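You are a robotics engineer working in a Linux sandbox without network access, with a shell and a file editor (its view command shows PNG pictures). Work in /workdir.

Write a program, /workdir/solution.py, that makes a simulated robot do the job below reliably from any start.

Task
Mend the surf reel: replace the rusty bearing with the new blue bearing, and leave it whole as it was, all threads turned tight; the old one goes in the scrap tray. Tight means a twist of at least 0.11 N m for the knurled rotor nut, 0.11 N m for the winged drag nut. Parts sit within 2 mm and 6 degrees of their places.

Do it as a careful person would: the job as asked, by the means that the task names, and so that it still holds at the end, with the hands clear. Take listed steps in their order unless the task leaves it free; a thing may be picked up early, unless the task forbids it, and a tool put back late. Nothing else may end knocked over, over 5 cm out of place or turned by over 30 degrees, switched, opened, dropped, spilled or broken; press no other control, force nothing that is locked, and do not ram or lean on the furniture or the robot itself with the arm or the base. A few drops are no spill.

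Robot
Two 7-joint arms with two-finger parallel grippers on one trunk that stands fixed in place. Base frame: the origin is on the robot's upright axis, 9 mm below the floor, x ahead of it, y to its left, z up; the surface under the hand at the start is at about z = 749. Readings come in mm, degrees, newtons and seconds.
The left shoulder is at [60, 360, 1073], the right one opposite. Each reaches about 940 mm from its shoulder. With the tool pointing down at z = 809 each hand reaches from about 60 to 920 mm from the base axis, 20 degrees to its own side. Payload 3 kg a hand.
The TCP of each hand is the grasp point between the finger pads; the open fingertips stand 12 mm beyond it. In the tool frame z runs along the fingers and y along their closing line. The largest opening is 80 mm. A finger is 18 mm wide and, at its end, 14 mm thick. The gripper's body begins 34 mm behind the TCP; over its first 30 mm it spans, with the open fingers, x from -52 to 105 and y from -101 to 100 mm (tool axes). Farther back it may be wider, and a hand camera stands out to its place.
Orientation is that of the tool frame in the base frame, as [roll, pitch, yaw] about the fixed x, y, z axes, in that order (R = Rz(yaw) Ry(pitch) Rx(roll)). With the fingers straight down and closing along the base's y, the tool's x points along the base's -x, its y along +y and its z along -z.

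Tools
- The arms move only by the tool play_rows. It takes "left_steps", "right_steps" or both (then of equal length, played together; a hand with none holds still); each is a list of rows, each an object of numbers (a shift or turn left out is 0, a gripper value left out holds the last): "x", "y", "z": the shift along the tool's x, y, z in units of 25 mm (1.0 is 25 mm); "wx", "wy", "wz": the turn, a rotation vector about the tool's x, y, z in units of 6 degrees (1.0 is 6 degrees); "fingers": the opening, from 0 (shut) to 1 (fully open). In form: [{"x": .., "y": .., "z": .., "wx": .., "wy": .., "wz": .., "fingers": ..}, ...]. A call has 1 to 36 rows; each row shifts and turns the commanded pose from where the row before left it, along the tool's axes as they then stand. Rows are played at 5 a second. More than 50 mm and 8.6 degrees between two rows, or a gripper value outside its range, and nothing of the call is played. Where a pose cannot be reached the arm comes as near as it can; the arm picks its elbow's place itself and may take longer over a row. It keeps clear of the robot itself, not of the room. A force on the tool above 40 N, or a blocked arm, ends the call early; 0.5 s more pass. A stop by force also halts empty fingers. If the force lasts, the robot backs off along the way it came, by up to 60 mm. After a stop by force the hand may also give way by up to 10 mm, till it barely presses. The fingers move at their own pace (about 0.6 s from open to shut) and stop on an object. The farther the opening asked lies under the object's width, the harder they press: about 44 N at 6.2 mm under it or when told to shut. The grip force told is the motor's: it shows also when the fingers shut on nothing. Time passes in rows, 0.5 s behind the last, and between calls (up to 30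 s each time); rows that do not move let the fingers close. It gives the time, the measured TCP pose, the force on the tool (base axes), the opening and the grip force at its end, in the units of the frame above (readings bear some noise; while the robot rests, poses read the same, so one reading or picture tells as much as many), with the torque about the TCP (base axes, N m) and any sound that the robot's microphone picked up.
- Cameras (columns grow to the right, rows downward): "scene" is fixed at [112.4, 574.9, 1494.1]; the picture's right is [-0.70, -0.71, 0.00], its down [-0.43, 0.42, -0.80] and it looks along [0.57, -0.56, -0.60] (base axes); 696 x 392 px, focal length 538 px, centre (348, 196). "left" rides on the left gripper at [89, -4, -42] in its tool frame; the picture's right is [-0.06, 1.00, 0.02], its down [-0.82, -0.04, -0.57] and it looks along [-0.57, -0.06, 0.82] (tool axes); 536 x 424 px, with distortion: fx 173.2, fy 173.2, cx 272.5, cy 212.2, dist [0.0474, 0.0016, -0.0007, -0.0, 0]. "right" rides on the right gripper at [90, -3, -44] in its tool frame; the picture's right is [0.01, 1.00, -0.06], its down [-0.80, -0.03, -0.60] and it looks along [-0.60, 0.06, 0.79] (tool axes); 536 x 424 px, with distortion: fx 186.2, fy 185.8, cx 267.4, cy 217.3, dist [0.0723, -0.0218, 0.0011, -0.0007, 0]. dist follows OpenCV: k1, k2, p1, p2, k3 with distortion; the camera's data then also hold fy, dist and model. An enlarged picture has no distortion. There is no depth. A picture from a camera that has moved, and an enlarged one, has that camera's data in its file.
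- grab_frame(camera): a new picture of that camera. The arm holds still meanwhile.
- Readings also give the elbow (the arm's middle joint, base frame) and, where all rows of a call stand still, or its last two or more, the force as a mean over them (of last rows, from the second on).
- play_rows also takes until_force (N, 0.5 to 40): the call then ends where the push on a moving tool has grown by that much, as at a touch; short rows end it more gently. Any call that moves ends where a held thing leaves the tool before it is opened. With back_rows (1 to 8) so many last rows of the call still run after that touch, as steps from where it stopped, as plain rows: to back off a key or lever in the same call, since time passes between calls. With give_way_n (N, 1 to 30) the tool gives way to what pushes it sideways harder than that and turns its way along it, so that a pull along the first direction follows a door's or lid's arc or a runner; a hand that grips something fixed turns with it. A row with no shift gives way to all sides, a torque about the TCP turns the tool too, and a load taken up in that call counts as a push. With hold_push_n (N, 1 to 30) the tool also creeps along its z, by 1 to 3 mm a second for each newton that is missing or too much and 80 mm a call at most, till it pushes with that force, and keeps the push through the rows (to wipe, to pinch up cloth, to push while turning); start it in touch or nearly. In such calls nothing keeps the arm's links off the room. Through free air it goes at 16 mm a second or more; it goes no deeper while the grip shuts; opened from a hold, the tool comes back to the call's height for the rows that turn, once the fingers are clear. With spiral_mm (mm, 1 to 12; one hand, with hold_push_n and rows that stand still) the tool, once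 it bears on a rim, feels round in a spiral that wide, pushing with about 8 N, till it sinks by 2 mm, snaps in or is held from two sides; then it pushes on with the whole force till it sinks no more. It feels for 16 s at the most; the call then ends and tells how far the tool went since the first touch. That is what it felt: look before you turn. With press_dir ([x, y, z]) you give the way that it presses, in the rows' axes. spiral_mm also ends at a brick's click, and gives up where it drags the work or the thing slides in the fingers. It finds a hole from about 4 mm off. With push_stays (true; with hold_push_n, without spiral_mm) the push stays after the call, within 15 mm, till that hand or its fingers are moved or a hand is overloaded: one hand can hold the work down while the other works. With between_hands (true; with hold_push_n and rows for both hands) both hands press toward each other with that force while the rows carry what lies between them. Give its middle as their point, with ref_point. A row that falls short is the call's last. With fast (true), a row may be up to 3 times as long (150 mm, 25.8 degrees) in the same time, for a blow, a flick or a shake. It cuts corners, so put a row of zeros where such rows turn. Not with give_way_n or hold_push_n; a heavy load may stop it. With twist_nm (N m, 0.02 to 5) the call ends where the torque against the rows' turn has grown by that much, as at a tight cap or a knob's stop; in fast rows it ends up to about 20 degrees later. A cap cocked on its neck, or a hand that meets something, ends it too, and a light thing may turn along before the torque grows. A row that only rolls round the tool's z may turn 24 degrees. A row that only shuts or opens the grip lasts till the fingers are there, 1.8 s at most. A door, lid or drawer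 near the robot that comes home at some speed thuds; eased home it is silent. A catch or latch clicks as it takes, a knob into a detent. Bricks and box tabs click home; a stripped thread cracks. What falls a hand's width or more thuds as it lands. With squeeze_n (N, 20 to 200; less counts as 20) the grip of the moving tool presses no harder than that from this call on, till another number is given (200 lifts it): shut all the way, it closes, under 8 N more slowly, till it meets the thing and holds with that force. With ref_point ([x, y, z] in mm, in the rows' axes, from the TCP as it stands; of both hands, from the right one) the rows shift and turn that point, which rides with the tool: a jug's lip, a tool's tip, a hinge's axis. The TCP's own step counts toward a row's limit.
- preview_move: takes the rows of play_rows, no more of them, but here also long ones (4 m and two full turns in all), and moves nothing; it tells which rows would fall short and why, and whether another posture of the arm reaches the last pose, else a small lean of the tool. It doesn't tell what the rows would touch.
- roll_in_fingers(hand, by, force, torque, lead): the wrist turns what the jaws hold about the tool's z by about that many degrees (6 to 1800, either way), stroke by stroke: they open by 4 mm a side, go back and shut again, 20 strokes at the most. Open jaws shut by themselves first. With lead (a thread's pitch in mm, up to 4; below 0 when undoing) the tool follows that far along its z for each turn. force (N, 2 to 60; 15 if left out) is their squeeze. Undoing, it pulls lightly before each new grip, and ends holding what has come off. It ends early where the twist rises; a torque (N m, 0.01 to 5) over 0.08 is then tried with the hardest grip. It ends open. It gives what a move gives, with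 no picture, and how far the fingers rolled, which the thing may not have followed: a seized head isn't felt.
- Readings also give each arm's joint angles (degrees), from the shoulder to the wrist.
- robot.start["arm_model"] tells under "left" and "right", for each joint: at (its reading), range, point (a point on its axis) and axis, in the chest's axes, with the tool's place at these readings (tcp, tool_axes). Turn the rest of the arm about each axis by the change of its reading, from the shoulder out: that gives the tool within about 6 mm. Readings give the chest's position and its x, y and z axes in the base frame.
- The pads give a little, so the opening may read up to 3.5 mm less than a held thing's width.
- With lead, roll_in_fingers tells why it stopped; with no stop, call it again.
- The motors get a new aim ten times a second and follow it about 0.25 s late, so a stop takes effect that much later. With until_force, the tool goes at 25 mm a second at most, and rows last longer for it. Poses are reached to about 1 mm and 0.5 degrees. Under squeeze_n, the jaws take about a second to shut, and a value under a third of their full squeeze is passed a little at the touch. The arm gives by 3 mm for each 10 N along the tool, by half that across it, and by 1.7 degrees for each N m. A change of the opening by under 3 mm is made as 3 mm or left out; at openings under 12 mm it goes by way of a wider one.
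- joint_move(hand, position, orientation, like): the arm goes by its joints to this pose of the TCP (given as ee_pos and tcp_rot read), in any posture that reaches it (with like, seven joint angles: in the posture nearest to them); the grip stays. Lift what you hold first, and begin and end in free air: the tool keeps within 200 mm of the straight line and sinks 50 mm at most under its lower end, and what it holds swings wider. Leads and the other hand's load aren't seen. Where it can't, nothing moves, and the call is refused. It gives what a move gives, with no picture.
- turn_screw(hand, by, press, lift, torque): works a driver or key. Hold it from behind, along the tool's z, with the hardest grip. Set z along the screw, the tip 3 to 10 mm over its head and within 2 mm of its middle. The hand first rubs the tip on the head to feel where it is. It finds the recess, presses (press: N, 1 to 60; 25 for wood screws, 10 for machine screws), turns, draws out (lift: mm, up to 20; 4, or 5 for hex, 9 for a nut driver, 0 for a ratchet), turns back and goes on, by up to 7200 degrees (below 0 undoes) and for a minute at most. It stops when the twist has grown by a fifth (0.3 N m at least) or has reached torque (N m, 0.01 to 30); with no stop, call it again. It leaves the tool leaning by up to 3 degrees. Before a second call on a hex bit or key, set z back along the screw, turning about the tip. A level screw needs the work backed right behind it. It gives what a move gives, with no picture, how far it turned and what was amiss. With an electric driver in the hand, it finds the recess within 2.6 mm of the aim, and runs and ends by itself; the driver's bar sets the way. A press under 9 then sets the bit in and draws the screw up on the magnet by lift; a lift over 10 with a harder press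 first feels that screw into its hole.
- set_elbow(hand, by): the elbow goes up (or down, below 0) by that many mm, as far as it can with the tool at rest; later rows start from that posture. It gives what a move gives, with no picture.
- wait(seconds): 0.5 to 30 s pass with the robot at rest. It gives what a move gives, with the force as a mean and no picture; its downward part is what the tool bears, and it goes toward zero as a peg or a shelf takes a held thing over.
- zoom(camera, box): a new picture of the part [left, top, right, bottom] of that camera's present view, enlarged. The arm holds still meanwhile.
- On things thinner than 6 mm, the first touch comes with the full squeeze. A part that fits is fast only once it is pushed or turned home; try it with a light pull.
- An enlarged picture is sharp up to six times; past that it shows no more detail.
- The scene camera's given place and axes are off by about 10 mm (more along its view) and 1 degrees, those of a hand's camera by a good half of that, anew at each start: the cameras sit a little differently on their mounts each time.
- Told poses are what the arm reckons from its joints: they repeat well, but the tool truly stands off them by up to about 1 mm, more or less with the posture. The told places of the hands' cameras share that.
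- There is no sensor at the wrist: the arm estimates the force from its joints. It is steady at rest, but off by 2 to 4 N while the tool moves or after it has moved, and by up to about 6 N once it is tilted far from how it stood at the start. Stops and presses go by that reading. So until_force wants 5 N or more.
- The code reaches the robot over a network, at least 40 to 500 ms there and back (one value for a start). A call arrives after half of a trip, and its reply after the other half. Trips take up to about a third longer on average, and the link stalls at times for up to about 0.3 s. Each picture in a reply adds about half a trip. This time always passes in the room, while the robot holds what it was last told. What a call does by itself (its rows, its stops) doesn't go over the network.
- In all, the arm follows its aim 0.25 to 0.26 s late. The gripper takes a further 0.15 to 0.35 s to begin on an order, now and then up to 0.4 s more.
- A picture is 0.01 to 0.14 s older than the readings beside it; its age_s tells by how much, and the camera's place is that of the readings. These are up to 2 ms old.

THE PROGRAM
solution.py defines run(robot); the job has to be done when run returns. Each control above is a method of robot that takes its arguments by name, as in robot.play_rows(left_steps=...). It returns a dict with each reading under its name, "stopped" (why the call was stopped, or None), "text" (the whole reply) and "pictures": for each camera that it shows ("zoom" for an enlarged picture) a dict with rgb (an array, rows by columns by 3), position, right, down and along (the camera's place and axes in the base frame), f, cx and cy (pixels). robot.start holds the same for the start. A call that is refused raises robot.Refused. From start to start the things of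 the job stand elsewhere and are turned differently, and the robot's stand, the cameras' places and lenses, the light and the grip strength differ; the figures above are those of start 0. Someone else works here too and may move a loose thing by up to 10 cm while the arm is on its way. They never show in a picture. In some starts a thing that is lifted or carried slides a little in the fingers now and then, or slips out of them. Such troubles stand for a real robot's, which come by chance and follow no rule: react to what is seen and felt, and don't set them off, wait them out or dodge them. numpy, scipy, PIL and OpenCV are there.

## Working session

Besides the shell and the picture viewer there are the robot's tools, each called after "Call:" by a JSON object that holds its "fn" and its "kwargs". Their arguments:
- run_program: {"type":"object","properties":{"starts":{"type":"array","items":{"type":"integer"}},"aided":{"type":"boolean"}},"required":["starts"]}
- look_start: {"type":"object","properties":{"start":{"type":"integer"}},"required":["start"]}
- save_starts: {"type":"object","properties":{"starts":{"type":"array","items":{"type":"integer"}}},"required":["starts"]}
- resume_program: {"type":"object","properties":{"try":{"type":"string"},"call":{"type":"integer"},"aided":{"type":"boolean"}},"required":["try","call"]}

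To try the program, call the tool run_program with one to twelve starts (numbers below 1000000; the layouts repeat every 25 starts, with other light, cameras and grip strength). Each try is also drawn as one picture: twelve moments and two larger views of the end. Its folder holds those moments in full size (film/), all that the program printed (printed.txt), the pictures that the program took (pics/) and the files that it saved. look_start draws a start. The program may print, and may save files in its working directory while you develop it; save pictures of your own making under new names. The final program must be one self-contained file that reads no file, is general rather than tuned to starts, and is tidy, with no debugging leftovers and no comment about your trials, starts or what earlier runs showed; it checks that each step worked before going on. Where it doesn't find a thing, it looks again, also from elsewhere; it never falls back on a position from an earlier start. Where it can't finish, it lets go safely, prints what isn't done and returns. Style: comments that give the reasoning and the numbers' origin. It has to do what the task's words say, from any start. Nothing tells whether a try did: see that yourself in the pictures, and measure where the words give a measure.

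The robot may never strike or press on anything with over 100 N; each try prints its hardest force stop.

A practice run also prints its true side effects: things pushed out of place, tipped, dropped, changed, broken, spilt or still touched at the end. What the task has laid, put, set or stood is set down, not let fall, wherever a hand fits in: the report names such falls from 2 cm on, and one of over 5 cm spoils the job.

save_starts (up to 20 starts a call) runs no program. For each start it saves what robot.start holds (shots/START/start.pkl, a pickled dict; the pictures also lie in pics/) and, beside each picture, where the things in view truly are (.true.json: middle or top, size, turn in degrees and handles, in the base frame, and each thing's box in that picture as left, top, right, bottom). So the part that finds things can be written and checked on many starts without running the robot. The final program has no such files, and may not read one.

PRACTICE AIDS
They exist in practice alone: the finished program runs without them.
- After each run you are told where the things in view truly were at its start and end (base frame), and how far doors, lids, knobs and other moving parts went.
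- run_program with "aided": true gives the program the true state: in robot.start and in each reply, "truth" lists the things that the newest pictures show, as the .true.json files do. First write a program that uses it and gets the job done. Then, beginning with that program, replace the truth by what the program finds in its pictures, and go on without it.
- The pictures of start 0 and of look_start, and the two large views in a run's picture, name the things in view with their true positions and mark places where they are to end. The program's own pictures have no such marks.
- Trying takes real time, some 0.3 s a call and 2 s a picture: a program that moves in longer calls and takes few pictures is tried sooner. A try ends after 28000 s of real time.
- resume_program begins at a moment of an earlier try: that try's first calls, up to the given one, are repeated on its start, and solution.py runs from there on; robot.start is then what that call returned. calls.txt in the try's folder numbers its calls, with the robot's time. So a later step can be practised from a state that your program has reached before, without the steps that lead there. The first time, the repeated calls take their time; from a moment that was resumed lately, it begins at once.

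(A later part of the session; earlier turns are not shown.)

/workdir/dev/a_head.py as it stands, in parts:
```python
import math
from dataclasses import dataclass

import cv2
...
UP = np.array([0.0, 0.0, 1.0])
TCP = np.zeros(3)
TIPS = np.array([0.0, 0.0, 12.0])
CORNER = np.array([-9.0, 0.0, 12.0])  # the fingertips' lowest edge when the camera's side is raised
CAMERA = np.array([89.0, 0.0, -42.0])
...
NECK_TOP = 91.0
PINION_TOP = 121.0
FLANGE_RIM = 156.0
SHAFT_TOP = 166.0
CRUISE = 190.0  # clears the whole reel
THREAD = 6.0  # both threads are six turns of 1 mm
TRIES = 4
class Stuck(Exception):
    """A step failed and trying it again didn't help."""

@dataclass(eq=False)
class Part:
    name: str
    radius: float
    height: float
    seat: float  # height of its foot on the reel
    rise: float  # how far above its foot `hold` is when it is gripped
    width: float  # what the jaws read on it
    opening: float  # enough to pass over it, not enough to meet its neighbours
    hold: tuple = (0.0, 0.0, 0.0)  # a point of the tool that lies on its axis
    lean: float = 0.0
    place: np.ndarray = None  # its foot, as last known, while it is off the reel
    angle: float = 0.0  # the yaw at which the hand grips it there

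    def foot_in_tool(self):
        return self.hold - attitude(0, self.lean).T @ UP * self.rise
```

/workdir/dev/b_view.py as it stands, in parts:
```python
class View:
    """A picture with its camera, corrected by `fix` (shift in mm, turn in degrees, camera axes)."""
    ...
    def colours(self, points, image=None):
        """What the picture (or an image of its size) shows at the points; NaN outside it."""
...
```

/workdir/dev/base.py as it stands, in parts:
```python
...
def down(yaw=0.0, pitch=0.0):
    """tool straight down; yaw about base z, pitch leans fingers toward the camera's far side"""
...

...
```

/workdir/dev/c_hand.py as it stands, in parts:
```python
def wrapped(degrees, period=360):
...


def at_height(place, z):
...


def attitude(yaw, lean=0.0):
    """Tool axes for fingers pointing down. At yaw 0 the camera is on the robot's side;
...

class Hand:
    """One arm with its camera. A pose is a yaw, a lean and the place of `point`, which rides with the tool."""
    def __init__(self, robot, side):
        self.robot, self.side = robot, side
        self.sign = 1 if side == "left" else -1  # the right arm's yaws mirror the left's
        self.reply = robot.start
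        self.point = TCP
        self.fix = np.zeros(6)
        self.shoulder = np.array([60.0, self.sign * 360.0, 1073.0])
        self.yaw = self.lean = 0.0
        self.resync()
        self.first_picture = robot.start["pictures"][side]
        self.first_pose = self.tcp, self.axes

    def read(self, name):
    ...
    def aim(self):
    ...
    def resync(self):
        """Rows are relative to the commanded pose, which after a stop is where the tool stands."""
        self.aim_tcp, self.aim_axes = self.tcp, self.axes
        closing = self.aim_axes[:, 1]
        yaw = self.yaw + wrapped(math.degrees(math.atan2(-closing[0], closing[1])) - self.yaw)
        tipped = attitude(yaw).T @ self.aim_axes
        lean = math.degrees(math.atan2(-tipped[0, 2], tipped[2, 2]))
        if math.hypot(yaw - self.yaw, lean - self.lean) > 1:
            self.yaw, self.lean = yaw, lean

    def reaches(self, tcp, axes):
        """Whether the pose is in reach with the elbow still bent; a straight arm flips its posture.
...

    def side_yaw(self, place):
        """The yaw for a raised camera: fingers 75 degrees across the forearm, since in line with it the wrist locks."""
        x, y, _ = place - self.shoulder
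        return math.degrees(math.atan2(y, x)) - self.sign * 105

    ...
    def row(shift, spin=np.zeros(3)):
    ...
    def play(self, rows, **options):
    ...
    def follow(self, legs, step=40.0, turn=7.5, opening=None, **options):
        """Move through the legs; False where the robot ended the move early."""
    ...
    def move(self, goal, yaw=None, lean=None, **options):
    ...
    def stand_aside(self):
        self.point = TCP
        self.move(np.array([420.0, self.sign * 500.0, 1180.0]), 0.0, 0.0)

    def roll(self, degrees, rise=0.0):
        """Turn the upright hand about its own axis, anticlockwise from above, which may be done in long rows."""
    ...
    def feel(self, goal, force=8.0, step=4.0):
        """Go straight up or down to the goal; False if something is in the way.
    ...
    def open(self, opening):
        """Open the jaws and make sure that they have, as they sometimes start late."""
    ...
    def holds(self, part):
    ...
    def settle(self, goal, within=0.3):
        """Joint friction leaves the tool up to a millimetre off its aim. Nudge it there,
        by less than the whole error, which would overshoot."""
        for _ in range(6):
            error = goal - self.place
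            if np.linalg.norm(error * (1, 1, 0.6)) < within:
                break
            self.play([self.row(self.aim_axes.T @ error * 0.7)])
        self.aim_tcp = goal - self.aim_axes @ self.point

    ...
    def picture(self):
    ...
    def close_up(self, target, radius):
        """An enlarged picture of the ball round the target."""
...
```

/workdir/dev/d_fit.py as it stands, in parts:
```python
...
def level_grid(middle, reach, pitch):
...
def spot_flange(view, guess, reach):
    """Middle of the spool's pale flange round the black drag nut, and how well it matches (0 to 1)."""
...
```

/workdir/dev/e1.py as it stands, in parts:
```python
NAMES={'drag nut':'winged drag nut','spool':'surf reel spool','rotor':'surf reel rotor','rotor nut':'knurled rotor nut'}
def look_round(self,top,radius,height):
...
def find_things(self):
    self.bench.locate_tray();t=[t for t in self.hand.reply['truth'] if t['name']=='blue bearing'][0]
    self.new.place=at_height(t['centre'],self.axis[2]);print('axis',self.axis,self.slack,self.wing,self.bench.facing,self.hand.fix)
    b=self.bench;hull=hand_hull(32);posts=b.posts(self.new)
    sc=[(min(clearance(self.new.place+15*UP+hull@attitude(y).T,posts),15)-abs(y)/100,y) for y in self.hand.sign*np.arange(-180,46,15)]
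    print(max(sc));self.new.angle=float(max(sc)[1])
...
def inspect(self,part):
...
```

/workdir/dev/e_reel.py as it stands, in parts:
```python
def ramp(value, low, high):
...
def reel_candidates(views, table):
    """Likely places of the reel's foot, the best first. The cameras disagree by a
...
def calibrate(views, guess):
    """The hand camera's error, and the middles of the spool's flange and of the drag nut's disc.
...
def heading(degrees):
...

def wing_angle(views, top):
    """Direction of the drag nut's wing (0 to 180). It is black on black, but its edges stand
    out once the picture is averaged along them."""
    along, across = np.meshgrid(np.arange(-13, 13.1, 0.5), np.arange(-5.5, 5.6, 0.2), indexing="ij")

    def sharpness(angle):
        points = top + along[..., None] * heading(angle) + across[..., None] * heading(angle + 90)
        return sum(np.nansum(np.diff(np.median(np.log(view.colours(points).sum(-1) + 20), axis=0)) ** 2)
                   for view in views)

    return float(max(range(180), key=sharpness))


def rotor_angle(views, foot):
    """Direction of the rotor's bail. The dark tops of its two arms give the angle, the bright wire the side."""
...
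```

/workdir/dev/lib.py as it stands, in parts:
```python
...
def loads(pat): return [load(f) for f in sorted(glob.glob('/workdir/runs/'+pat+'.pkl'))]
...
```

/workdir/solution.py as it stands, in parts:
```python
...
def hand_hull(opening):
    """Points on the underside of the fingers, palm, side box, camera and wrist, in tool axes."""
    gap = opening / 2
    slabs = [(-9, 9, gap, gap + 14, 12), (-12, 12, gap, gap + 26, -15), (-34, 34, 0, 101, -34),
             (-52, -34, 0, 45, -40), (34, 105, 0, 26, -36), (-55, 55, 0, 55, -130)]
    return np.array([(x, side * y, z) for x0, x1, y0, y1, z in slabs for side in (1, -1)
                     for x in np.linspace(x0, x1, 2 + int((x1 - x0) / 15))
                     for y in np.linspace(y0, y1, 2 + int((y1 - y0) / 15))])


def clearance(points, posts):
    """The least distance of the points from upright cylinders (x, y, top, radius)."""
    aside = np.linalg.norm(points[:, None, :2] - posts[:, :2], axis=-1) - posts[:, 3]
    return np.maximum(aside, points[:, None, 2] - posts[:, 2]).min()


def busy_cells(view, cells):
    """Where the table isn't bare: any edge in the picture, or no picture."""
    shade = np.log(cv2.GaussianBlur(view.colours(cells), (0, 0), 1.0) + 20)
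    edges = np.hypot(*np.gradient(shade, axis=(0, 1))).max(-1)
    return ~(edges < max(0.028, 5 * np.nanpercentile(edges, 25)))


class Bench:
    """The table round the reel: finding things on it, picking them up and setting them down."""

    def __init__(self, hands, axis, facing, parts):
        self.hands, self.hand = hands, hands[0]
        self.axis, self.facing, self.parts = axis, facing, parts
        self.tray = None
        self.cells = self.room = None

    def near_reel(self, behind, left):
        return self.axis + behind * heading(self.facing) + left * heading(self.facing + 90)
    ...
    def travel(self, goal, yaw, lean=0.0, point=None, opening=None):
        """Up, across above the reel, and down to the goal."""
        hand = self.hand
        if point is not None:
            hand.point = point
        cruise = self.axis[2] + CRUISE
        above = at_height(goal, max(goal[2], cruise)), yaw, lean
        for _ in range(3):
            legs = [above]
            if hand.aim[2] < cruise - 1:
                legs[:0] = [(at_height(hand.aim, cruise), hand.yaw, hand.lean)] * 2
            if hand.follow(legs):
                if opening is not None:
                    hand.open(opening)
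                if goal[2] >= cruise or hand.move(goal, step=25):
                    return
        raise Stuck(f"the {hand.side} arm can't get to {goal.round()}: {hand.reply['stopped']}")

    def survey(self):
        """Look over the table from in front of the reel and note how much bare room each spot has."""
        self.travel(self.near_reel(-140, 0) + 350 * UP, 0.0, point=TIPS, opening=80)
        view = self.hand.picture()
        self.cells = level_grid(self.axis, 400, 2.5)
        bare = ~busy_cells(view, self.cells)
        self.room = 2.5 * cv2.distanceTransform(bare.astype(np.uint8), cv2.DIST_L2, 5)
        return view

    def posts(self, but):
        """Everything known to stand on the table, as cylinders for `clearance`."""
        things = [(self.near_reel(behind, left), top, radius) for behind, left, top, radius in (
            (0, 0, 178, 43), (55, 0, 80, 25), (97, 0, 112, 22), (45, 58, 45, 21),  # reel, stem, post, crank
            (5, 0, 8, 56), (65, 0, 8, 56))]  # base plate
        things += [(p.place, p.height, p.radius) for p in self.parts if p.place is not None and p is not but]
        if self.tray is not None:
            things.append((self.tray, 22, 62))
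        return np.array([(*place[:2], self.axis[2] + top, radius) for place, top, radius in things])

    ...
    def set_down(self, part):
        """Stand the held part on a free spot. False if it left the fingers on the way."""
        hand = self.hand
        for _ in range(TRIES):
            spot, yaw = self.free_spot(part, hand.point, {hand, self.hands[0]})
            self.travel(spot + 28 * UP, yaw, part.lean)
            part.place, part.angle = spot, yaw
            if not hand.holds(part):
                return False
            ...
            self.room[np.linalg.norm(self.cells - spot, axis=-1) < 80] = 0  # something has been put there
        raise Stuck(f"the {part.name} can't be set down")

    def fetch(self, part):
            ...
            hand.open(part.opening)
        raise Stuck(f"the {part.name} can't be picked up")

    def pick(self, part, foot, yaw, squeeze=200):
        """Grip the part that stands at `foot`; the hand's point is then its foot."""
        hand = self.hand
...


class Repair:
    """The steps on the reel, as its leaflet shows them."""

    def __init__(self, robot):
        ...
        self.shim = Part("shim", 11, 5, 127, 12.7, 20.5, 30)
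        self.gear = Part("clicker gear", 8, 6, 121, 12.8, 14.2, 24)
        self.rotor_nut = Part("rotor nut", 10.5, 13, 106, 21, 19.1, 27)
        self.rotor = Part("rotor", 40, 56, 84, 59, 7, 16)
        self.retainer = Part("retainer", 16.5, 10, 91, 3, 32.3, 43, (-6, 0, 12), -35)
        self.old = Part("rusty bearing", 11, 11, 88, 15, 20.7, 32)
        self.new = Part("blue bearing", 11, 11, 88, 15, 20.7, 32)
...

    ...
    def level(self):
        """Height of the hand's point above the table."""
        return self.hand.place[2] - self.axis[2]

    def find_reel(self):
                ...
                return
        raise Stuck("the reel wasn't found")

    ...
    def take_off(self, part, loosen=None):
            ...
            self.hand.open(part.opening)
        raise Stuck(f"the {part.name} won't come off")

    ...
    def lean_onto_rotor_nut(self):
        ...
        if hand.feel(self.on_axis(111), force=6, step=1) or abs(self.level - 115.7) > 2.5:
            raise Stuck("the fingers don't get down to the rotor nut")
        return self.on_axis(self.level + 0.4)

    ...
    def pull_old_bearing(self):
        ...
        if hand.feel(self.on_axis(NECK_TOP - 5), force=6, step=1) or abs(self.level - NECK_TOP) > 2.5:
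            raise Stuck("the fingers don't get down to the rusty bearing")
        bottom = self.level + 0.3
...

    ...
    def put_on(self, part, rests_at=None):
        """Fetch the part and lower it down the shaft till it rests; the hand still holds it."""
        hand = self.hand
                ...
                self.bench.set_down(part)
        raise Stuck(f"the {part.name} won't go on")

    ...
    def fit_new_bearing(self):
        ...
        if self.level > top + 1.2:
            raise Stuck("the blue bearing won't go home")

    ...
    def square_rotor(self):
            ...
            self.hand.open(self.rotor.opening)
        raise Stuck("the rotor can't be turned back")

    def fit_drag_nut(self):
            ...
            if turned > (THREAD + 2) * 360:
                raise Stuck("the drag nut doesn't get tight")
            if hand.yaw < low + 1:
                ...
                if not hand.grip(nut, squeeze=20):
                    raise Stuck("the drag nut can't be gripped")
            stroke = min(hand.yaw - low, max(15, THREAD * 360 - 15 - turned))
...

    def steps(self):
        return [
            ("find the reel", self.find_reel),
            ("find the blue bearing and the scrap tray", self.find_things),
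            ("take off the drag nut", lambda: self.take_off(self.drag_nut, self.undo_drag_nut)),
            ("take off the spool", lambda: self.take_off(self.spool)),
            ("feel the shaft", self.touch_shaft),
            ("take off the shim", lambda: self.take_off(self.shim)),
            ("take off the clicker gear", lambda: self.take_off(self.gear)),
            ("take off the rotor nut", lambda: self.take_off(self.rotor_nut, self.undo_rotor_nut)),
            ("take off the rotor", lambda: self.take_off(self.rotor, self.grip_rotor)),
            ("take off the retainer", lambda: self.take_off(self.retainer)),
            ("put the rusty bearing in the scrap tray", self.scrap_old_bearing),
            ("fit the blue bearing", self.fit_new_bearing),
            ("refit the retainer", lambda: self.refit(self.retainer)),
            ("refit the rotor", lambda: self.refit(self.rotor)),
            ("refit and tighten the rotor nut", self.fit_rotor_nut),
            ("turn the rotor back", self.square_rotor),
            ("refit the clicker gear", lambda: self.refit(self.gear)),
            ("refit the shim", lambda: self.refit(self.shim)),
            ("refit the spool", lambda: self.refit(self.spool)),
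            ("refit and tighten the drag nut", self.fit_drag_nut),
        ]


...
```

```bash
cd /workdir; mkdir -p dev/old; cp dev/[a-h]_*.py dev/e1.py dev/old/; python3 - <<'E'
import re
p='dev/a_head.py';s=open(p).read()
s=s.replace("from dataclasses import dataclass\n","from dataclasses import dataclass, replace\nfrom typing import Callable\n")
s=s[:s.index("@dataclass")]+'''@dataclass(eq=False)
class Part:
    name: str
    radius: float
    height: float
    seat: float  # height of its foot on the reel
    ring: tuple  # inner radius, outer radius and height of the ring that it shows from above
    colour: Callable  # of that ring
    rise: float  # how far above its foot `hold` is when it is gripped
    width: float  # what the jaws read on it
    opening: float  # enough to pass over it, not enough to meet its neighbours
    hold: tuple = (0.0, 0.0, 0.0)  # a point of the tool that lies on its axis
    lean: float = 0.0
    direction: Callable = None  # finds which way it points, unless it is round
    place: np.ndarray = None  # its foot, as last known, while it stands on the table
    angle: float = 0.0  # which way it points there

    def foot_in_tool(self):
        return self.hold - attitude(0, self.lean).T @ UP * self.rise


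'''
open(p,'w').write(s)

p='dev/c_hand.py';s=open(p).read()
s=s.replace("""        self.aim_tcp, self.aim_axes = self.tcp, self.axes
        closing""","""        self.aim_tcp, self.aim_axes, self.nudged = self.tcp, self.axes, np.zeros(3)
        closing""")
s=s.replace("""        by less than the whole error, which would overshoot.\"\"\"""","""        by less than the whole error, which would overshoot, and never so far that it presses.\"\"\"""")
s=s.replace("""            self.play([self.row(self.aim_axes.T @ error * 0.7)])
        self.aim_tcp = goal - self.aim_axes @ self.point""","""            nudge = np.clip(self.nudged + 0.7 * error, -2, 2) - self.nudged
            if not self.play([self.row(self.aim_axes.T @ nudge)]):
                return
            self.nudged += nudge
        self.aim_tcp = goal - self.aim_axes @ self.point""")
s=s.replace("np.array([420.0, self.sign * 500.0, 1180.0])","np.array([380.0, self.sign * 580.0, 1180.0])")
s=s.replace('''    def side_yaw(self''','''    def towards(self, tcp):
        """The place, drawn in to the shoulder as far as the upright hand needs to reach it."""
        for share in np.arange(1, 0.3, -0.02):
            drawn = self.shoulder + (tcp - self.shoulder) * (share, share, 1)
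            if self.reaches(drawn, attitude(0)):
                return drawn
        return tcp

    def side_yaw(self''')
open(p,'w').write(s)
E
cat > dev/f_part.py <<'E'
# How well a pixel has a colour (0 to 1). The picture's median brightness counts as 1,
# and the limits leave room for the cameras' colour casts.

def blue(r, g, b):
    return ramp((b - r) / (b + r), 0.12, 0.3) * ramp(b / g, 1.05, 1.25)


def red(r, g, b):
    return ramp(r / np.maximum(g, b), 1.4, 1.9)


def rusty(r, g, b):
    return ramp(r / g, 1.1, 1.3) * ramp(g / b, 1.05, 1.25)


def yellow(r, g, b):
    return ramp((r - b) / (r + b), 0.2, 0.34) * ramp(g / r, 0.5, 0.62)


def pale(r, g, b):
    return ramp(np.min([r, g, b], 0) / np.max([r, g, b], 0), 0.55, 0.72) * ramp(g, 0.5, 0.75)


def black(r, g, b):
    return ramp(np.max([r, g, b], 0), 0.85, 0.65)


def spot_ring(view, part, guess, reach):
    """The foot, within `reach` of the guess, at which the picture best shows the part's ring, and how
    well (0 to 1). Edges count by their direction alone: steel on the grey table has next to no contrast."""
    inner, outer, height = part.ring
    pitch = 0.5
    feet = level_grid(guess, reach + outer + 2, pitch)
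    image = cv2.GaussianBlur(view.colours(feet + height * UP), (0, 0), 0.8)
    along_x, along_y = np.gradient(np.log(image + 20), axis=(0, 1))
    edges = np.nan_to_num(((along_x + 1j * along_y) ** 2).sum(-1))  # squared, so that either sign counts
    edges /= abs(edges) + 0.03 ** 2
    shares = (image + 4) / (np.median(view.rgb) + 4)
    coloured = part.colour(*np.moveaxis(shares, -1, 0))

    offsets = level_grid(TCP, outer + 2, pitch) @ (1, 1j, 0)
    radius = abs(offsets)

    def summed(values, weights):
        return cv2.filter2D(values.astype(np.float32), -1, weights.astype(np.float32),
                            borderType=cv2.BORDER_CONSTANT)

    def circle(size):
        weights = np.exp(-((radius - size) / 0.6) ** 2)
        outward = weights / weights.sum() * np.exp(2j * np.angle(offsets))
        return np.maximum(summed(edges.real, outward.real) + summed(edges.imag, outward.imag), 0)

    band = (radius > inner + 0.6) & (radius < outer - 0.6)
    rims = np.sqrt(circle(outer) * circle(inner or outer))
    score = rims * summed(coloured, band / band.sum()) ** 2 * (abs(feet - guess).max(-1) < reach)
    top = np.maximum(score - 0.8 * score.max(), 0) + 1e-12
    top *= np.linalg.norm(feet - feet[np.unravel_index(score.argmax(), score.shape)], axis=-1) < 2
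    return np.tensordot(top, feet, 2) / top.sum(), float(score.max())


def spot_tray(view, guess, reach):
    """Middle of the yellow tray (100 by 80 mm, its rim 22 mm up), or None."""
    grid = level_grid(guess, reach, 2)
    mask = yellow(*np.moveaxis(view.colours(grid + 20 * UP) + 4, -1, 0)) > 0.7
    mask = cv2.morphologyEx(mask.astype(np.uint8), cv2.MORPH_CLOSE, np.ones((3, 3)))
    fits = []
    for outline in cv2.findContours(mask, cv2.RETR_EXTERNAL, cv2.CHAIN_APPROX_SIMPLE)[0]:
        (j, i), sides, _ = cv2.minAreaRect(outline)
        misfit = abs(2 * np.sort(sides) - (80, 100)).sum()
        if misfit < 35 and cv2.contourArea(outline) > 0.7 * np.prod(sides):
            fits.append((misfit, i, j))
    return grid[0, 0] + 2 * np.array([*min(fits)[1:], 0]) if fits else None


E
cat > dev/g_bench.py <<'E'
def hand_hull(opening):
    """Points on the underside of the fingers, palm, side box, camera and wrist, in tool axes."""
    gap = opening / 2
    slabs = [(-9, 9, gap, gap + 14, 12), (-12, 12, gap, gap + 26, -15), (-34, 34, 0, 101, -34),
             (-52, -34, 0, 45, -40), (34, 105, 0, 26, -36), (-55, 55, 0, 55, -130)]
    return np.array([(x, side * y, z) for x0, x1, y0, y1, z in slabs for side in (1, -1)
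                     for x in np.linspace(x0, x1, 2 + int((x1 - x0) / 15))
                     for y in np.linspace(y0, y1, 2 + int((y1 - y0) / 15))])


def clearance(points, posts):
    """The least distance of the points from upright cylinders (x, y, top, radius)."""
    aside = np.linalg.norm(points[:, None, :2] - posts[:, :2], axis=-1) - posts[:, 3]
    return np.maximum(aside, points[:, None, 2] - posts[:, 2]).min()


def busy_cells(view, cells):
    """Where the table isn't bare: any edge in the picture, or no picture."""
    shade = np.log(cv2.GaussianBlur(view.colours(cells), (0, 0), 1.0) + 20)
    edges = np.hypot(*np.gradient(shade, axis=(0, 1))).max(-1)
    return ~(edges < max(0.028, 5 * np.nanpercentile(edges, 25)))


class Bench:
    """The table round the reel: finding things on it, picking them up and setting them down.
    The first of the hands works; the other helps with what lies beyond its reach."""

    def __init__(self, hands, axis, facing, parts):
        self.hands, self.hand = hands, hands[0]
        self.axis, self.facing, self.parts = axis, facing, parts
        self.tray = self.held = None
        self.cells = self.room = None

    def near_reel(self, behind, left):
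        return self.axis + behind * heading(self.facing) + left * heading(self.facing + 90)

    # ----- Moving -----

    def use(self, hand):
        if hand is not self.hand:
            self.rise()
            self.hand.stand_aside()
            self.hand = hand

    def hand_for(self, place, rather=None):
        tcp = at_height(place, self.axis[2] + CRUISE + 12)
        able = [hand for hand in (rather or self.hands[0], *self.hands) if hand.reaches(tcp, attitude(0))]
        return able[0] if able else min(self.hands, key=lambda hand: np.linalg.norm(tcp - hand.shoulder))

    def rise(self):
        hand = self.hand
        hand.move(at_height(hand.aim, max(hand.aim[2], self.axis[2] + CRUISE)))

    def travel(self, goal, yaw, lean=0.0, point=None, opening=None):
        """Up, across above the reel, and down to the goal; False if something is in the way down."""
        hand = self.hand
        point = hand.point if point is None else point
        cruise = self.axis[2] + CRUISE
        above = at_height(goal, max(goal[2], cruise)) - attitude(yaw, lean) @ point
        for _ in range(3):
            climb = cruise - (hand.aim_tcp + hand.aim_axes @ point)[2]
            legs = [(hand.aim_tcp + climb * UP, hand.yaw, hand.lean)] * 2 if climb > 1 else []
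            hand.point = TCP  # a straight line of the TCP stays in reach, one of the point may not
            arrived = hand.follow(legs + [(above, yaw, lean)])
            hand.point = point
            if arrived:
                if opening is not None:
                    hand.open(opening)
                return goal[2] >= cruise or hand.feel(goal, force=12, step=5)
        raise Stuck(f"the {hand.side} arm can't get to {goal.round()}")

    # ----- Looking -----

    def look_down(self, place, height, yaw=0.0):
        self.travel(self.hand.towards(place + height * UP), yaw, point=TCP)

    def look_round(self, target, radius):
        """Two close views from opposite sides. What is left of the camera's error cancels between them."""
        hand = self.hand
        first, second = sorted(hand.yaws(-180, 0), key=lambda yaw: abs(yaw - hand.yaw))
        self.travel(at_height(target, max(target[2] + 128, self.axis[2] + CRUISE)), first, point=TIPS)
        view = hand.close_up(target, radius)
        hand.roll(second - first)
        return [view, hand.close_up(target, radius)]

    def survey(self):
        """Look over the table from in front of the reel and note how much bare room each spot has."""
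        self.look_down(self.near_reel(-140, 0), 360)
        view = self.hand.picture()
        self.cells = level_grid(self.axis, 400, 2.5)
        bare = ~busy_cells(view, self.cells)
        self.room = 2.5 * cv2.distanceTransform(bare.astype(np.uint8), cv2.DIST_L2, 5)
        return view

    def patches(self, near):
        """Take the camera over the table patch by patch, the nearest first, then again from another side."""
        places = [self.near_reel(behind, left) for behind in (-240, -90, 60) for left in (-300, -150, 0, 150, 300)]
        for yaw in (0, -90):
            for place in sorted(places, key=lambda place: np.linalg.norm(place - near)):
                try:
                    self.look_down(place, 270, yaw * self.hand.sign)
                except Stuck:
                    continue
                yield place

    def sight(self, part, guess, hand):
        """Take a close look at the guess and note the part's place if it is there."""
        self.use(self.hand_for(guess, hand))
        views = self.look_round(guess + part.ring[2] * UP, part.radius + 25)
        (one, score), (other, other_score) = (spot_ring(view, part, guess, 25) for view in views)
        if min(score, other_score) < 0.25 or np.linalg.norm(one - other) > (12 if self.hand.fix.any() else 45):
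            return False
        part.place = (one + other) / 2
        if part.direction:
            part.angle = part.direction(views, part.place)
        return True

    def locate(self, part, hand=None):
        if part.place is not None and self.sight(part, part.place, hand):
            return
        for patch in self.patches(self.near_reel(-60, 0) if part.place is None else part.place):
            guess, score = spot_ring(self.hand.close_up(patch, 110), part, patch, 110)
            if score > 0.15 and self.sight(part, guess, hand):
                return
        raise Stuck(f"the {part.name} wasn't found")

    def locate_tray(self):
        guess = spot_tray(self.survey(), self.axis, 450) if self.tray is None else self.tray
        if guess is not None and self.sight_tray(guess):
            return
        for patch in self.patches(self.axis):
            guess = spot_tray(self.hand.picture(), patch, 250)
            if guess is not None and self.sight_tray(guess):
                return
        raise Stuck("the scrap tray wasn't found")

    def sight_tray(self, guess):
        self.look_down(guess, 230)
        self.tray = spot_tray(self.hand.picture(), guess, 200)
        return self.tray is not None

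    # ----- Handling -----

    def posts(self, but, with_tray=True):
        """Everything known to stand on the table, as cylinders for `clearance`."""
        things = [(self.near_reel(behind, left), top, radius) for behind, left, top, radius in (
            (0, 0, 178, 43), (55, 0, 80, 25), (97, 0, 112, 22), (45, 58, 45, 21),  # reel, stem, post, crank
            (5, 0, 8, 56), (65, 0, 8, 56))]  # base plate
        things += [(p.place, p.height, p.radius) for p in self.parts if p.place is not None and p is not but]
        if with_tray and self.tray is not None:
            things.append((self.tray, 22, 62))
        return np.array([(*place[:2], self.axis[2] + top, radius) for place, top, radius in things])

    def best_yaws(self, part, foot, with_tray=True):
        """Yaws for gripping the part at `foot`, those first that leave the hand most room and turn it least."""
        hand = self.hand
        low, high = hand.yaws(-180, 90)
        if part.lean:
            usual, turns = hand.side_yaw(foot), range(-30, 31, 15)
        else:
            usual, turns = wrapped(part.angle), range(-360, 361, 180 if part.direction else 15)
        posts, hull = self.posts(part, with_tray), hand_hull(part.opening) - part.foot_in_tool()

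        def merit(yaw):
            beside = foot - self.cells[0, 0] + np.outer((1, -1), heading(yaw + 90)) * (part.opening / 2 + 17)
            i, j = np.clip(np.round(beside[:, :2] / 2.5).astype(int), 0, len(self.room) - 1).T
            return (min(clearance(foot + hull @ attitude(yaw).T, posts), 15) + min(*self.room[i, j], 5) / 2
                    - abs(yaw - (0 if part.direction else usual)) / 60)

        return sorted((usual + turn for turn in turns if part.lean or low <= usual + turn <= high),
                      key=merit, reverse=True)

    def free_spot(self, part, taker):
        """The nearest bare spot in front of the reel, with its yaw, where the held part can be left for `taker`."""
        hand = self.hand
        spots, room = self.cells[::4, ::4].reshape(-1, 3), self.room[::4, ::4].ravel()
        ahead = (self.axis - spots) @ heading(self.facing)
        needs = max(part.radius, part.opening / 2 + 14) + 10
        spots = spots[(room > needs) & (ahead > 100) & (ahead < 290)]
        posts, hull = self.posts(part), hand_hull(part.opening)
        for spot in spots[np.argsort(np.linalg.norm(spots - self.near_reel(-120, 40 * taker.sign), axis=1))]:
            yaw = hand.side_yaw(spot) if hand.lean < -5 else 0.0
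            axes = attitude(yaw, hand.lean)
            tcp = spot - axes @ hand.point
            if (hand.reaches(tcp + CRUISE * UP, axes) and self.hand_for(spot, taker) is taker
                    and clearance(spot[None], posts) > needs + 12 and clearance(tcp + hull @ axes.T, posts) > 12):
                return spot, yaw
        raise Stuck(f"there is no room on the table for the {part.name}")

    def pick(self, part, foot, yaw, squeeze=200):
        """Grip the part that stands at `foot`; the hand's point is then its foot."""
        hand = self.hand
        above = foot + UP * (part.height - part.rise + 17)
        if not self.travel(above, yaw, part.lean, part.foot_in_tool(), part.opening):
            return False
        hand.settle(above, 0.6)
        if not hand.feel(foot, force=10) and hand.place[2] > foot[2] + 1.5:
            return False
        hand.settle(foot, 0.6)
        if not hand.grip(part, squeeze):
            hand.open(part.opening)
            return False
        # The jaws centre it between them; along them it stays where it stood.
        hand.point = np.where((1, 0, 1), hand.axes.T @ (foot - hand.tcp), hand.point)
        self.held = part
        return True

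    def lower(self, part, spot, yaw):
        """Stand the held part on the spot and let go of it; False, still holding it, if something is in the way."""
        hand = self.hand
        if self.travel(spot + 12 * UP, yaw, hand.lean):
            hand.feel(spot - UP, force=8, step=2)
        if hand.place[2] > spot[2] + 8 and hand.holds(part):
            return False
        part.place, part.angle, self.held = spot, yaw, None
        return True

    def set_down(self, part, taker):
        """Stand the held part on a free spot. False if it left the fingers on the way."""
        for _ in range(TRIES):
            spot, yaw = self.free_spot(part, taker)
            if self.lower(part, spot, yaw):
                arrived = self.hand.holds(part)
                self.hand.open(part.opening)
                return arrived
            self.room[np.linalg.norm(self.cells - spot, axis=-1) < 80] = 0  # something has been put there
        raise Stuck(f"the {part.name} can't be set down")

    def fetch(self, part, taker):
        """Get the part into the taker's fingers; if it lies too far off, the other hand brings it nearer."""
        failed = []
        for _ in range(TRIES + 2):
            self.locate(part, taker)
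            yaws = self.best_yaws(part, part.place)
            yaw = next((yaw for yaw in yaws if failed.count(yaw) < 2), yaws[0])
            if not self.pick(part, part.place, yaw):
                failed.append(yaw)
            elif self.hand is taker:
                return
            else:
                self.set_down(part, taker)
        raise Stuck(f"the {part.name} can't be picked up")

    def scrap(self, part):
        for _ in range(TRIES):
            self.locate_tray()
            hand = self.hand_for(self.tray)
            self.fetch(part, hand)
            foot = hand.point
            self.locate_tray()  # it may have been moved meanwhile
            hand.point = foot
            floor = self.tray + 4 * UP
            if self.hand_for(floor, hand) is hand and self.lower(part, floor, self.best_yaws(part, floor, False)[0]):
                hand.open(part.opening)
            else:
                self.set_down(part, hand)
            self.locate(part, hand)
            self.locate_tray()
            if np.linalg.norm((part.place - self.tray)[:2]) < 46:  # outside it would be 51 mm off at least
                return self.use(self.hands[0])
        raise Stuck(f"the {part.name} isn't in the scrap tray")


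E
cat > dev/h_job.py <<'E'
class Repair:
    """The steps on the reel, as its leaflet shows them."""

    def __init__(self, robot):
        self.robot = robot
        self.hands = [Hand(robot, "left"), Hand(robot, "right")]
        self.drag_nut = Part("drag nut", 17, 18.8, 156.7, (0, 16.9, 4), black, 24.5, 6.2, 30, direction=wing_angle)
        self.spool = Part("spool", 28.5, 49, 107.8, (3.4, 27.2, 48.7), pale, 51, 54, 70)
        self.shim = Part("shim", 11, 5, 127, (3.3, 10.9, 4.5), red, 12.7, 20.5, 30)
        self.gear = Part("clicker gear", 8, 6, 121, (3.2, 7.8, 6), pale, 12.8, 14.2, 24)
        self.rotor_nut = Part("rotor nut", 10.5, 13, 106, (5.3, 10.3, 13), yellow, 21, 19.1, 27)
        self.rotor = Part("rotor", 40, 56, 84, (5.5, 22.7, 22), black, 59, 7, 16, direction=rotor_angle)
        self.retainer = Part("retainer", 16.5, 10, 91, (5.4, 16.2, 10), pale, 3, 32.3, 43, (-6, 0, 12), -35)
        self.old = Part("rusty bearing", 11, 11, 88, (5.2, 10.9, 11), rusty, 15, 20.7, 32)
        self.new = Part("blue bearing", 11, 11, 88, (6.4, 9.1, 11), blue, 15, 20.7, 32)
        self.hand = self.bench = self.axis = None
        self.wing = self.slack = None

    def on_axis(self, height):
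        return self.axis + height * UP

    @property
    def level(self):
        """Height of the hand's point above the table."""
        return self.hand.place[2] - self.axis[2]

    @property
    def between_arms(self):
        """The yaw at which the fingers pass between the rotor's arms."""
        return self.bench.facing - 90 * self.hand.sign

    # ----- Finding things -----

    def find_reel(self):
        views = [View(picture) for picture in self.robot.start["pictures"].values()]
        for foot, _ in reel_candidates(views, 742.0):
            self.hands.sort(key=lambda hand: np.linalg.norm(foot - hand.shoulder))
            self.hand = self.hands[0]
            self.hands[1].stand_aside()
            seen = self.measure_reel(foot + FLANGE_RIM * UP)
            if seen:
                self.axis, self.slack, self.wing, facing = seen
                self.rotor.hold = (0, -35.3 * self.hand.sign, 0)  # by the arm on this hand's side
                self.bench = Bench(self.hands, self.axis, facing, [
                    self.drag_nut, self.spool, self.shim, self.gear, self.rotor_nut, self.rotor, self.retainer,
                    self.old, self.new])
                return
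        raise Stuck("the reel wasn't found")

    def measure_reel(self, guess):
        """The reel's foot, the turns that its drag nut is short of tight, and the directions
        of that nut's wing and of the rotor; None if it isn't at the guess."""
        hand = self.hand
        views = []
        for point, height, yaw, lean in (
                (TCP, 135, 0, 0), (TCP, 135, -90 * hand.sign, 0), (CAMERA, 160, hand.side_yaw(guess), -35),
                (TCP, 135, -180 * hand.sign, 0), (CAMERA, 150, -180 * hand.sign, 0),
                (CAMERA, 260, -180 * hand.sign, 0)):
            hand.point = point
            hand.move(guess + height * UP, yaw, lean)
            views.append(hand.close_up(guess, 50 if views else 70))
            seen, match = spot_flange(views[-1], guess, 35)
            if match < 0.5:
                return None
            if len(views) == 1:
                guess = seen
        fix, flange, nut, misfit = calibrate(views, guess)
        if misfit > 0.3:
            return None
        hand.fix = fix
        foot = at_height(nut, flange[2] - FLANGE_RIM)
        slack = float(np.clip(nut[2] - flange[2] - 4.9, 0, THREAD))  # the rims are 4.9 mm apart when tight
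        return foot, slack, wing_angle(views, nut - 5 * UP), wrapped(rotor_angle(views, foot + self.rotor.seat * UP))

    def find_things(self):
        self.bench.locate_tray()
        self.bench.locate(self.new)

    def yaw_on_reel(self, part):
        if part.lean:
            return self.hand.side_yaw(self.axis)
        if part is self.drag_nut:
            return self.hand.yaws(-180, 0)[1]
        if part is self.rotor_nut:
            return self.between_arms + 45
        if part in (self.shim, self.gear):
            return self.between_arms
        if part is self.rotor and abs(wrapped(self.hand.yaw - part.angle)) > 90:
            return self.bench.facing - 180 * self.hand.sign
        return self.bench.facing

    # ----- The rotor and its nut -----

    def square_rotor(self, within=2):
        """The rotor spins freely and the fingers brush it; turn it back to how it stood. Gives its direction."""
        hand, facing = self.hand, self.bench.facing
        foot = self.on_axis(self.rotor.seat)
        for _ in range(TRIES + 3):
            error = wrapped(rotor_angle(self.bench.look_round(self.on_axis(140), 48), foot) - facing)
            if abs(error) < within:
                return facing + error
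            turn = float(np.clip(-error, -60, 60))
            halfway = facing + wrapped(error + turn / 2 + 30 * hand.sign, 180) - 30 * hand.sign
            nearer = np.sign(heading(halfway + 90) @ (hand.shoulder - foot))
            if self.bench.pick(replace(self.rotor, hold=(0, -35.3 * nearer, 0)), foot, halfway - turn / 2, 20):
                hand.move(hand.aim, halfway + turn / 2, turn=4)
                hand.open(self.rotor.opening)
        raise Stuck("the rotor can't be turned back")

    def nut_strokes(self, way, **options):
        """Turn the rotor nut stroke by stroke, anticlockwise for way +1, yielding the angle of each.
        The palm meets the shaft before upright fingers reach the seated nut. Leaning by 25 degrees
        they get down to 115.3 mm, and the rotor's arms leave them a quarter turn."""
        hand, nut = self.hand, self.rotor_nut
        yaws = [yaw for yaw in self.between_arms + way * np.arange(-44, 45, 2)
                if hand.reaches(self.on_axis(130), attitude(yaw, 25))]
        grip, clear = self.on_axis(116.2), self.on_axis(118.5)
        if not yaws or not self.bench.travel(self.on_axis(145), self.between_arms, 25, np.array([5.0, 0, 12]), 25):
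            raise Stuck("the fingers don't get to the rotor nut")
        hand.settle(self.on_axis(145), 0.5)
        if not hand.feel(clear):
            raise Stuck("the fingers don't get down to the rotor nut")
        while True:
            hand.follow([(clear, hand.yaw, 25), (clear, yaws[0], 25), (clear, yaws[0], 25), (grip, yaws[0], 25)])
            start = hand.yaw
            if hand.grip(nut):
                hand.move(grip, yaws[-1], **options)
            turned = abs(hand.yaw - start) * hand.holds(nut)
            hand.open(25)
            yield turned

    def leave_nut(self):
        hand = self.hand
        hand.follow([(self.on_axis(118.5), yaw, 25) for yaw in (hand.yaw, self.between_arms)])

    # ----- Taking apart -----

    def take_off(self, part, grip=None):
        """Take the part off the reel and stand it on the table."""
        self.bench.survey()
        lifted = False
        for _ in range(TRIES):
            if grip() if grip else self.bench.pick(part, self.on_axis(part.seat), self.yaw_on_reel(part)):
                lifted = True
                if self.lift_off(part) and self.bench.set_down(part, self.hand):
                    return
                self.hand.open(part.opening)
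            elif lifted:  # it slipped out, and not back down the shaft
                return self.bench.locate(part)
        raise Stuck(f"the {part.name} won't come off")

    def lift_off(self, part):
        return self.hand.feel(self.on_axis(SHAFT_TOP + 6), force=12, step=5) and self.hand.holds(part)

    def undo_drag_nut(self):
        hand, nut = self.hand, self.drag_nut
        low, high = hand.yaws(-180, 0)
        if not self.bench.pick(nut, self.on_axis(nut.seat + self.slack), low + self.wing, squeeze=25):
            return False
        turns = self.slack
        while True:
            stroke = high - hand.yaw
            hand.roll(stroke, np.clip(THREAD - turns, 0, stroke / 360))
            turns += stroke / 360
            if turns > THREAD + 0.4:
                return hand.grip(nut)
            hand.open(42)
            hand.roll(low - hand.yaw)
            hand.settle(self.on_axis(nut.seat + min(turns, THREAD)), 0.8)
            if not hand.grip(nut, squeeze=25):
                return False

    def undo_rotor_nut(self):
        nut = self.rotor_nut
        for _, turned in zip(range(50), self.nut_strokes(+1)):
            self.nut_turns -= turned / 360
            if self.nut_turns < -0.1:
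                break
        self.nut_turns = 1.0  # should it not come off
        self.leave_nut()
        return self.bench.pick(nut, self.on_axis(nut.seat + THREAD - 0.6), self.between_arms)

    def grip_rotor(self):
        return self.bench.pick(self.rotor, self.on_axis(self.rotor.seat), self.square_rotor(within=15))

    def pull_old_bearing(self):
        hand, old = self.hand, self.old
        yaw = hand.side_yaw(self.axis)
        self.bench.travel(self.on_axis(PINION_TOP + 15), yaw, -40, CORNER, 28)
        hand.settle(self.on_axis(PINION_TOP + 15), 0.5)
        hand.feel(self.on_axis(NECK_TOP + 3))
        if hand.feel(self.on_axis(NECK_TOP - 5), force=6, step=1) or abs(self.level - NECK_TOP) > 2.5:
            raise Stuck("the fingers don't get down to the rusty bearing")
        bottom = self.level + 0.3
        way = 1
        for rise, pull in ((5, 4.0), (34, 8.0)):
            hand.open(28)
            hand.move(self.on_axis(bottom), yaw - 20 * way, -40)
            hand.settle(self.on_axis(bottom), 0.5)
            if not hand.grip(old):
                hand.open(28)
                return self.bench.pick(old, self.on_axis(PINION_TOP), self.bench.facing)
            for _ in range(14):
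                hand.move(self.on_axis(self.level + pull), yaw + 20 * way, turn=4)
                way = -way
                if self.level > bottom + rise or not hand.holds(old):
                    break
        return True

    # ----- Putting together -----

    def put_on(self, part, rests_at=None):
        """Fetch the part and lower it down the shaft till it rests; the hand still holds it."""
        hand = self.hand
        rests_at = rests_at or part.seat
        above = self.on_axis(SHAFT_TOP + 3)
        for _ in range(TRIES):
            self.bench.fetch(part, hand)
            yaw = self.yaw_on_reel(part)
            if self.bench.travel(above, yaw, part.lean):
                self.inspect(part)
                hand.settle(above)
                if hand.feel(self.on_axis(max(SHAFT_TOP - 6, rests_at - 1.2)), force=6, step=1.5):
                    hand.feel(self.on_axis(rests_at - 1.2))
            if not hand.holds(part):  # it slipped out, perhaps down the shaft
                self.bench.pick(part, self.on_axis(rests_at), yaw)
            if hand.holds(part) and self.level < rests_at + 1.5:
                part.place = None
                return
            if self.lift_off(part):
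                self.bench.set_down(part, hand)
        raise Stuck(f"the {part.name} won't go on")

    def refit(self, part):
        self.put_on(part)
        self.hand.open(part.opening)

    def fit_new_bearing(self):
        hand, new = self.hand, self.new
        self.put_on(new, PINION_TOP)
        yaw = hand.yaw
        for twist, depth in ((-30, 4.5), (0, 5), (-30, 5.5), (0, 5.5)):
            hand.move(self.on_axis(PINION_TOP - depth), yaw + twist * hand.sign, 0)
        hand.move(self.on_axis(self.level))
        hand.open(new.opening)
        top = new.seat + new.height
        self.bench.travel(self.on_axis(PINION_TOP + 15), hand.side_yaw(self.axis), -40, CORNER, 14)
        hand.settle(self.on_axis(PINION_TOP + 15), 0.5)
        hand.move(self.on_axis(top - 2), step=2)
        for _ in range(8):
            before = self.level
            hand.move(self.on_axis(before - 7.5), lean=-40, step=1.5)
            if self.level > before - 0.3:
                break
        if self.level > top + 1.2:
            raise Stuck("the blue bearing won't go home")

    def fit_rotor_nut(self):
        hand, nut = self.hand, self.rotor_nut
        self.put_on(nut, nut.seat + THREAD)
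        hand.roll(-90, -0.6)
        hand.open(nut.opening)
        turns, stops = 0.25, 0
        for _, turned in zip(range(60), self.nut_strokes(-1, twist_nm=0.14)):
            turns += turned / 360
            stops = stops + 1 if 0 < turned < 40 else 0
            if stops >= 3 and turns > THREAD:
                break
        else:
            raise Stuck("the rotor nut doesn't get tight")
        self.leave_nut()
        next(self.nut_strokes(-1))
        self.leave_nut()

    def fit_drag_nut(self):
        hand, nut = self.hand, self.drag_nut
        self.put_on(nut, nut.seat + THREAD)
        low, high = hand.yaws(-180, 0)
        hand.grip(nut, squeeze=20)
        turned = 0.0
        while hand.width < nut.width + 1.8:
            if turned > (THREAD + 2) * 360:
                raise Stuck("the drag nut doesn't get tight")
            if hand.yaw < low + 1:
                hand.open(42)
                hand.roll(high - hand.yaw)
                hand.point = nut.foot_in_tool()
                hand.settle(self.on_axis(nut.seat + max(THREAD - turned / 360, 0)), 0.8)
                if not hand.grip(nut, squeeze=20):
                    raise Stuck("the drag nut can't be gripped")
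            stroke = min(hand.yaw - low, max(15, THREAD * 360 - 15 - turned))
            hand.roll(-stroke, -stroke / 360)
            turned += stroke
        hand.open(44)

    def check_reel(self):
        self.bench.rise()
        seen = self.measure_reel(self.on_axis(FLANGE_RIM))
        if not seen:
            raise Stuck("the reel doesn't look as it did")
        foot, slack, _, facing = seen
        if np.linalg.norm(foot - self.axis) > 1.5 or slack > 0.6 or abs(wrapped(facing - self.bench.facing)) > 6:
            raise Stuck("a part doesn't sit as it did")

    def steps(self):
        self.nut_turns = THREAD
        return [
            ("find the reel", self.find_reel),
            ("find the blue bearing and the scrap tray", self.find_things),
            ("take off the drag nut", lambda: self.take_off(self.drag_nut, self.undo_drag_nut)),
            ("take off the spool", lambda: self.take_off(self.spool)),
            ("feel the shaft", self.touch_shaft),
            ("take off the shim", lambda: self.take_off(self.shim)),
            ("take off the clicker gear", lambda: self.take_off(self.gear)),
            ("take off the rotor nut", lambda: self.take_off(self.rotor_nut, self.undo_rotor_nut)),
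            ("take off the rotor", lambda: self.take_off(self.rotor, self.grip_rotor)),
            ("take off the retainer", lambda: self.take_off(self.retainer)),
            ("take off the rusty bearing", lambda: self.take_off(self.old, self.pull_old_bearing)),
            ("put the rusty bearing in the scrap tray", lambda: self.bench.scrap(self.old)),
            ("fit the blue bearing", self.fit_new_bearing),
            ("refit the retainer", lambda: self.refit(self.retainer)),
            ("refit the rotor", lambda: self.refit(self.rotor)),
            ("refit and tighten the rotor nut", self.fit_rotor_nut),
            ("turn the rotor back", self.square_rotor),
            ("refit the clicker gear", lambda: self.refit(self.gear)),
            ("refit the shim", lambda: self.refit(self.shim)),
            ("refit the spool", lambda: self.refit(self.spool)),
            ("refit and tighten the drag nut", self.fit_drag_nut),
            ("check the reel", self.check_reel),
        ]


E
python3 - <<'E'
p='/workdir/dev/e_reel.py';s=open(p).read()
s=s.replace("def wing_angle(views, top):","def wing_angle(views, foot):").replace("points = top + along","points = foot + 18.8 * UP + along")
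open(p,'w').write(s)
E
cat >> dev/lib.py <<'E'
class _R: start=start(1)
JOB=Repair(_R);PARTS={p.name:p for p in vars(JOB).values() if isinstance(p,Part)}
E
cat > /tmp/t.py <<'E'
exec(open('/workdir/dev/lib.py').read())
D=loads('050_start1/v*tab*');ax=np.array([621.7,60.2,740.4])
P=[(-123.7,-60.2,0),(-200,-80,0),(-210,100,0),(-110,180,0),(-170,160,0),(-120,120,0),(-200,10,0),(-120,50,0)]
for i in range(8):
    p=PARTS[D[2*i]['tag'][4:]];g=ax+P[i]
    R=[spot_ring(d['view'],p,g,25) for d in D[2*i:2*i+2]]
    f=(R[0][0]+R[1][0])/2
    print(p.name,f-g,R[0][0]-R[1][0],np.array([R[0][1],R[1][1]]),p.direction and p.direction([d['view'] for d in D[2*i:2*i+2]],f),{q.name:round(s,2) for q in PARTS.values() if q is not p and (s:=max(spot_ring(d['view'],q,g,25)[1] for d in D[2*i:2*i+2]))>.1})
for d in loads('04[78]_start*/v*blue*'):
    g=np.array(d['tr']['blue bearing']['centre'])-(0,0,5.5);f,s=spot_ring(d['view'],PARTS['blue bearing'],g,25);print(d['file'][14:],f-g,round(s,2),round(d['picture']['f']/np.linalg.norm(d['view'].eye-g),1))
for d in loads('04[789]_start*/v*map*')+loads('04[789]_start*/v*tray*'):
    t=d['tr']['scrap tray'];g=np.array(t.get('top') or t['centre']);g[2]=d['tr']['winged drag nut']['centre'][2]-167;f=spot_tray(d['view'],g,400);print(d['file'][14:],None if f is None else f-g,end='; ')
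E
python3 /tmp/t.py
```

```text
blue bearing [0.2 0.3 0. ] [ 0.5  -0.33  0.  ] [0.97 0.97] None {'clicker gear': 0.24, 'retainer': 0.38}
retainer [0.56 0.33 0.  ] [ 0.73 -0.14  0.  ] [0.96 0.91] None {'spool': 0.16, 'clicker gear': 0.2}
rotor [-0.1  -0.13 -0.  ] [ 1.19 -0.34  0.  ] [0.76 0.74] -0.5 {'drag nut': 0.32}
rotor nut [0.41 0.72 0.  ] [-0.4   0.49 -0.  ] [0.89 0.89] None {'retainer': 0.17}
clicker gear [ 0.92 -0.06  0.  ] [ 0.63 -0.52 -0.  ] [0.71 0.67] None {'retainer': 0.22}
shim [ 0.33 -0.59 -0.  ] [ 0.6  -0.55 -0.  ] [0.96 0.96] None {}
spool [ 0.09  0.55 -0.  ] [ 1.   -0.37  0.  ] [0.95 0.87] None {'clicker gear': 0.2, 'retainer': 0.1}
drag nut [ 0.13  0.72 -0.  ] [-0.69  0.09  0.  ] [0.88 0.86] 0.0 {'spool': 0.15}
047_start1/v011_blue.pkl [ 6.98  3.77 -0.  ] 0.97 3.7
047_start1/v012_blue.pkl [ 7.07  3.86 -0.  ] 0.97 4.5
047_start11/v011_blue.pkl [-3.96  0.58  0.  ] 0.97 3.9
047_start11/v012_blue.pkl [-3.77  1.83  0.  ] 0.95 5.2
047_start2/v011_blue.pkl [-2.32 -7.32  0.  ] 0.96 3.4
047_start2/v012_blue.pkl [-1.93 -6.73  0.  ] 0.96 4.5
047_start4/v011_blue.pkl [ 0.26 -0.23  0.  ] 0.91 3.1
047_start4/v012_blue.pkl [-0.28 -0.33  0.  ] 0.93 4.1
047_start6/v011_blue.pkl [ 6.84 -0.17  0.  ] 0.97 3.4
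047_start6/v012_blue.pkl [ 6.96 -0.06 -0.  ] 0.97 4.5
047_start7/v011_blue.pkl [ 1.63 -9.04  0.  ] 0.96 3.2
047_start7/v012_blue.pkl [ 1.66 -8.82  0.  ] 0.94 4.1
048_start11/v019_blue.pkl [ 3.62 -1.38  0.  ] 0.97 4.5
048_start11/v020_blue.pkl [-3.65  0.89  0.  ] 0.97 4.5
048_start4/v019_blue.pkl [-2.59 -1.8   0.  ] 0.88 3.6
048_start4/v020_blue.pkl [0.72 1.19 0.  ] 0.92 3.6
048_start6/v019_blue.pkl [-5.16  2.12  0.  ] 0.97 4.0
048_start6/v020_blue.pkl [ 6.91 -0.68  0.  ] 0.97 4.0
048_start7/v019_blue.pkl [1.87 9.55 0.  ] 0.92 3.6
048_start7/v020_blue.pkl [-2.33 -8.77  0.  ] 0.92 3.6
047_start1/v009_map.pkl [4.87 5.26 0.  ]; 047_start1/v010_map.pkl [3.85 6.77 0.  ]; 047_start11/v009_map.pkl [-6.3 -0.1  0. ]; 047_start11/v010_map.pkl [-5.69 -1.4   0.  ]; 047_start2/v009_map.pkl [-4.84 -5.55  0.  ]; 047_start2/v010_map.pkl [-3.93 -5.12  0.  ]; 047_start4/v009_map.pkl [2.61 3.68 0.  ]; 047_start4/v010_map.pkl [3.48 5.36 0.  ]; 047_start6/v009_map.pkl [2.9  0.91 0.  ]; 047_start6/v010_map.pkl [3.4 0.8 0. ]; 047_start7/v009_map.pkl [ -3.54 -15.26   0.  ]; 047_start7/v010_map.pkl [ -4.1  -15.63   0.  ]; 048_start11/v018_map.pkl [-5.1 -0.7  0. ]; 048_start4/v018_map.pkl [1.03 4.41 0.  ]; 048_start6/v018_map.pkl [1.8 0.6 0. ]; 048_start7/v018_map.pkl [ -5.71 -15.74   0.  ]; 049_start0/v013_map.pkl [-6.02  1.46  0.  ]; 049_start3/v013_map.pkl [-4.07  1.93  0.  ]; 047_start1/v013_tray.pkl [7.53 2.54 0.  ]; 047_start2/v013_tray.pkl [-2.04 -7.16  0.  ]; 047_start6/v013_tray.pkl [ 6.94 -0.56  0.  ]; 048_start11/v021_tray.pkl [-4.6  0.8  0. ]; 048_start4/v021_tray.pkl [0.28 0.7  0.  ]; 048_start6/v021_tray.pkl [ 5.92 -0.49  0.  ]; 048_start7/v021_tray.pkl [-2.62 -8.85  0.  ]; 
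```

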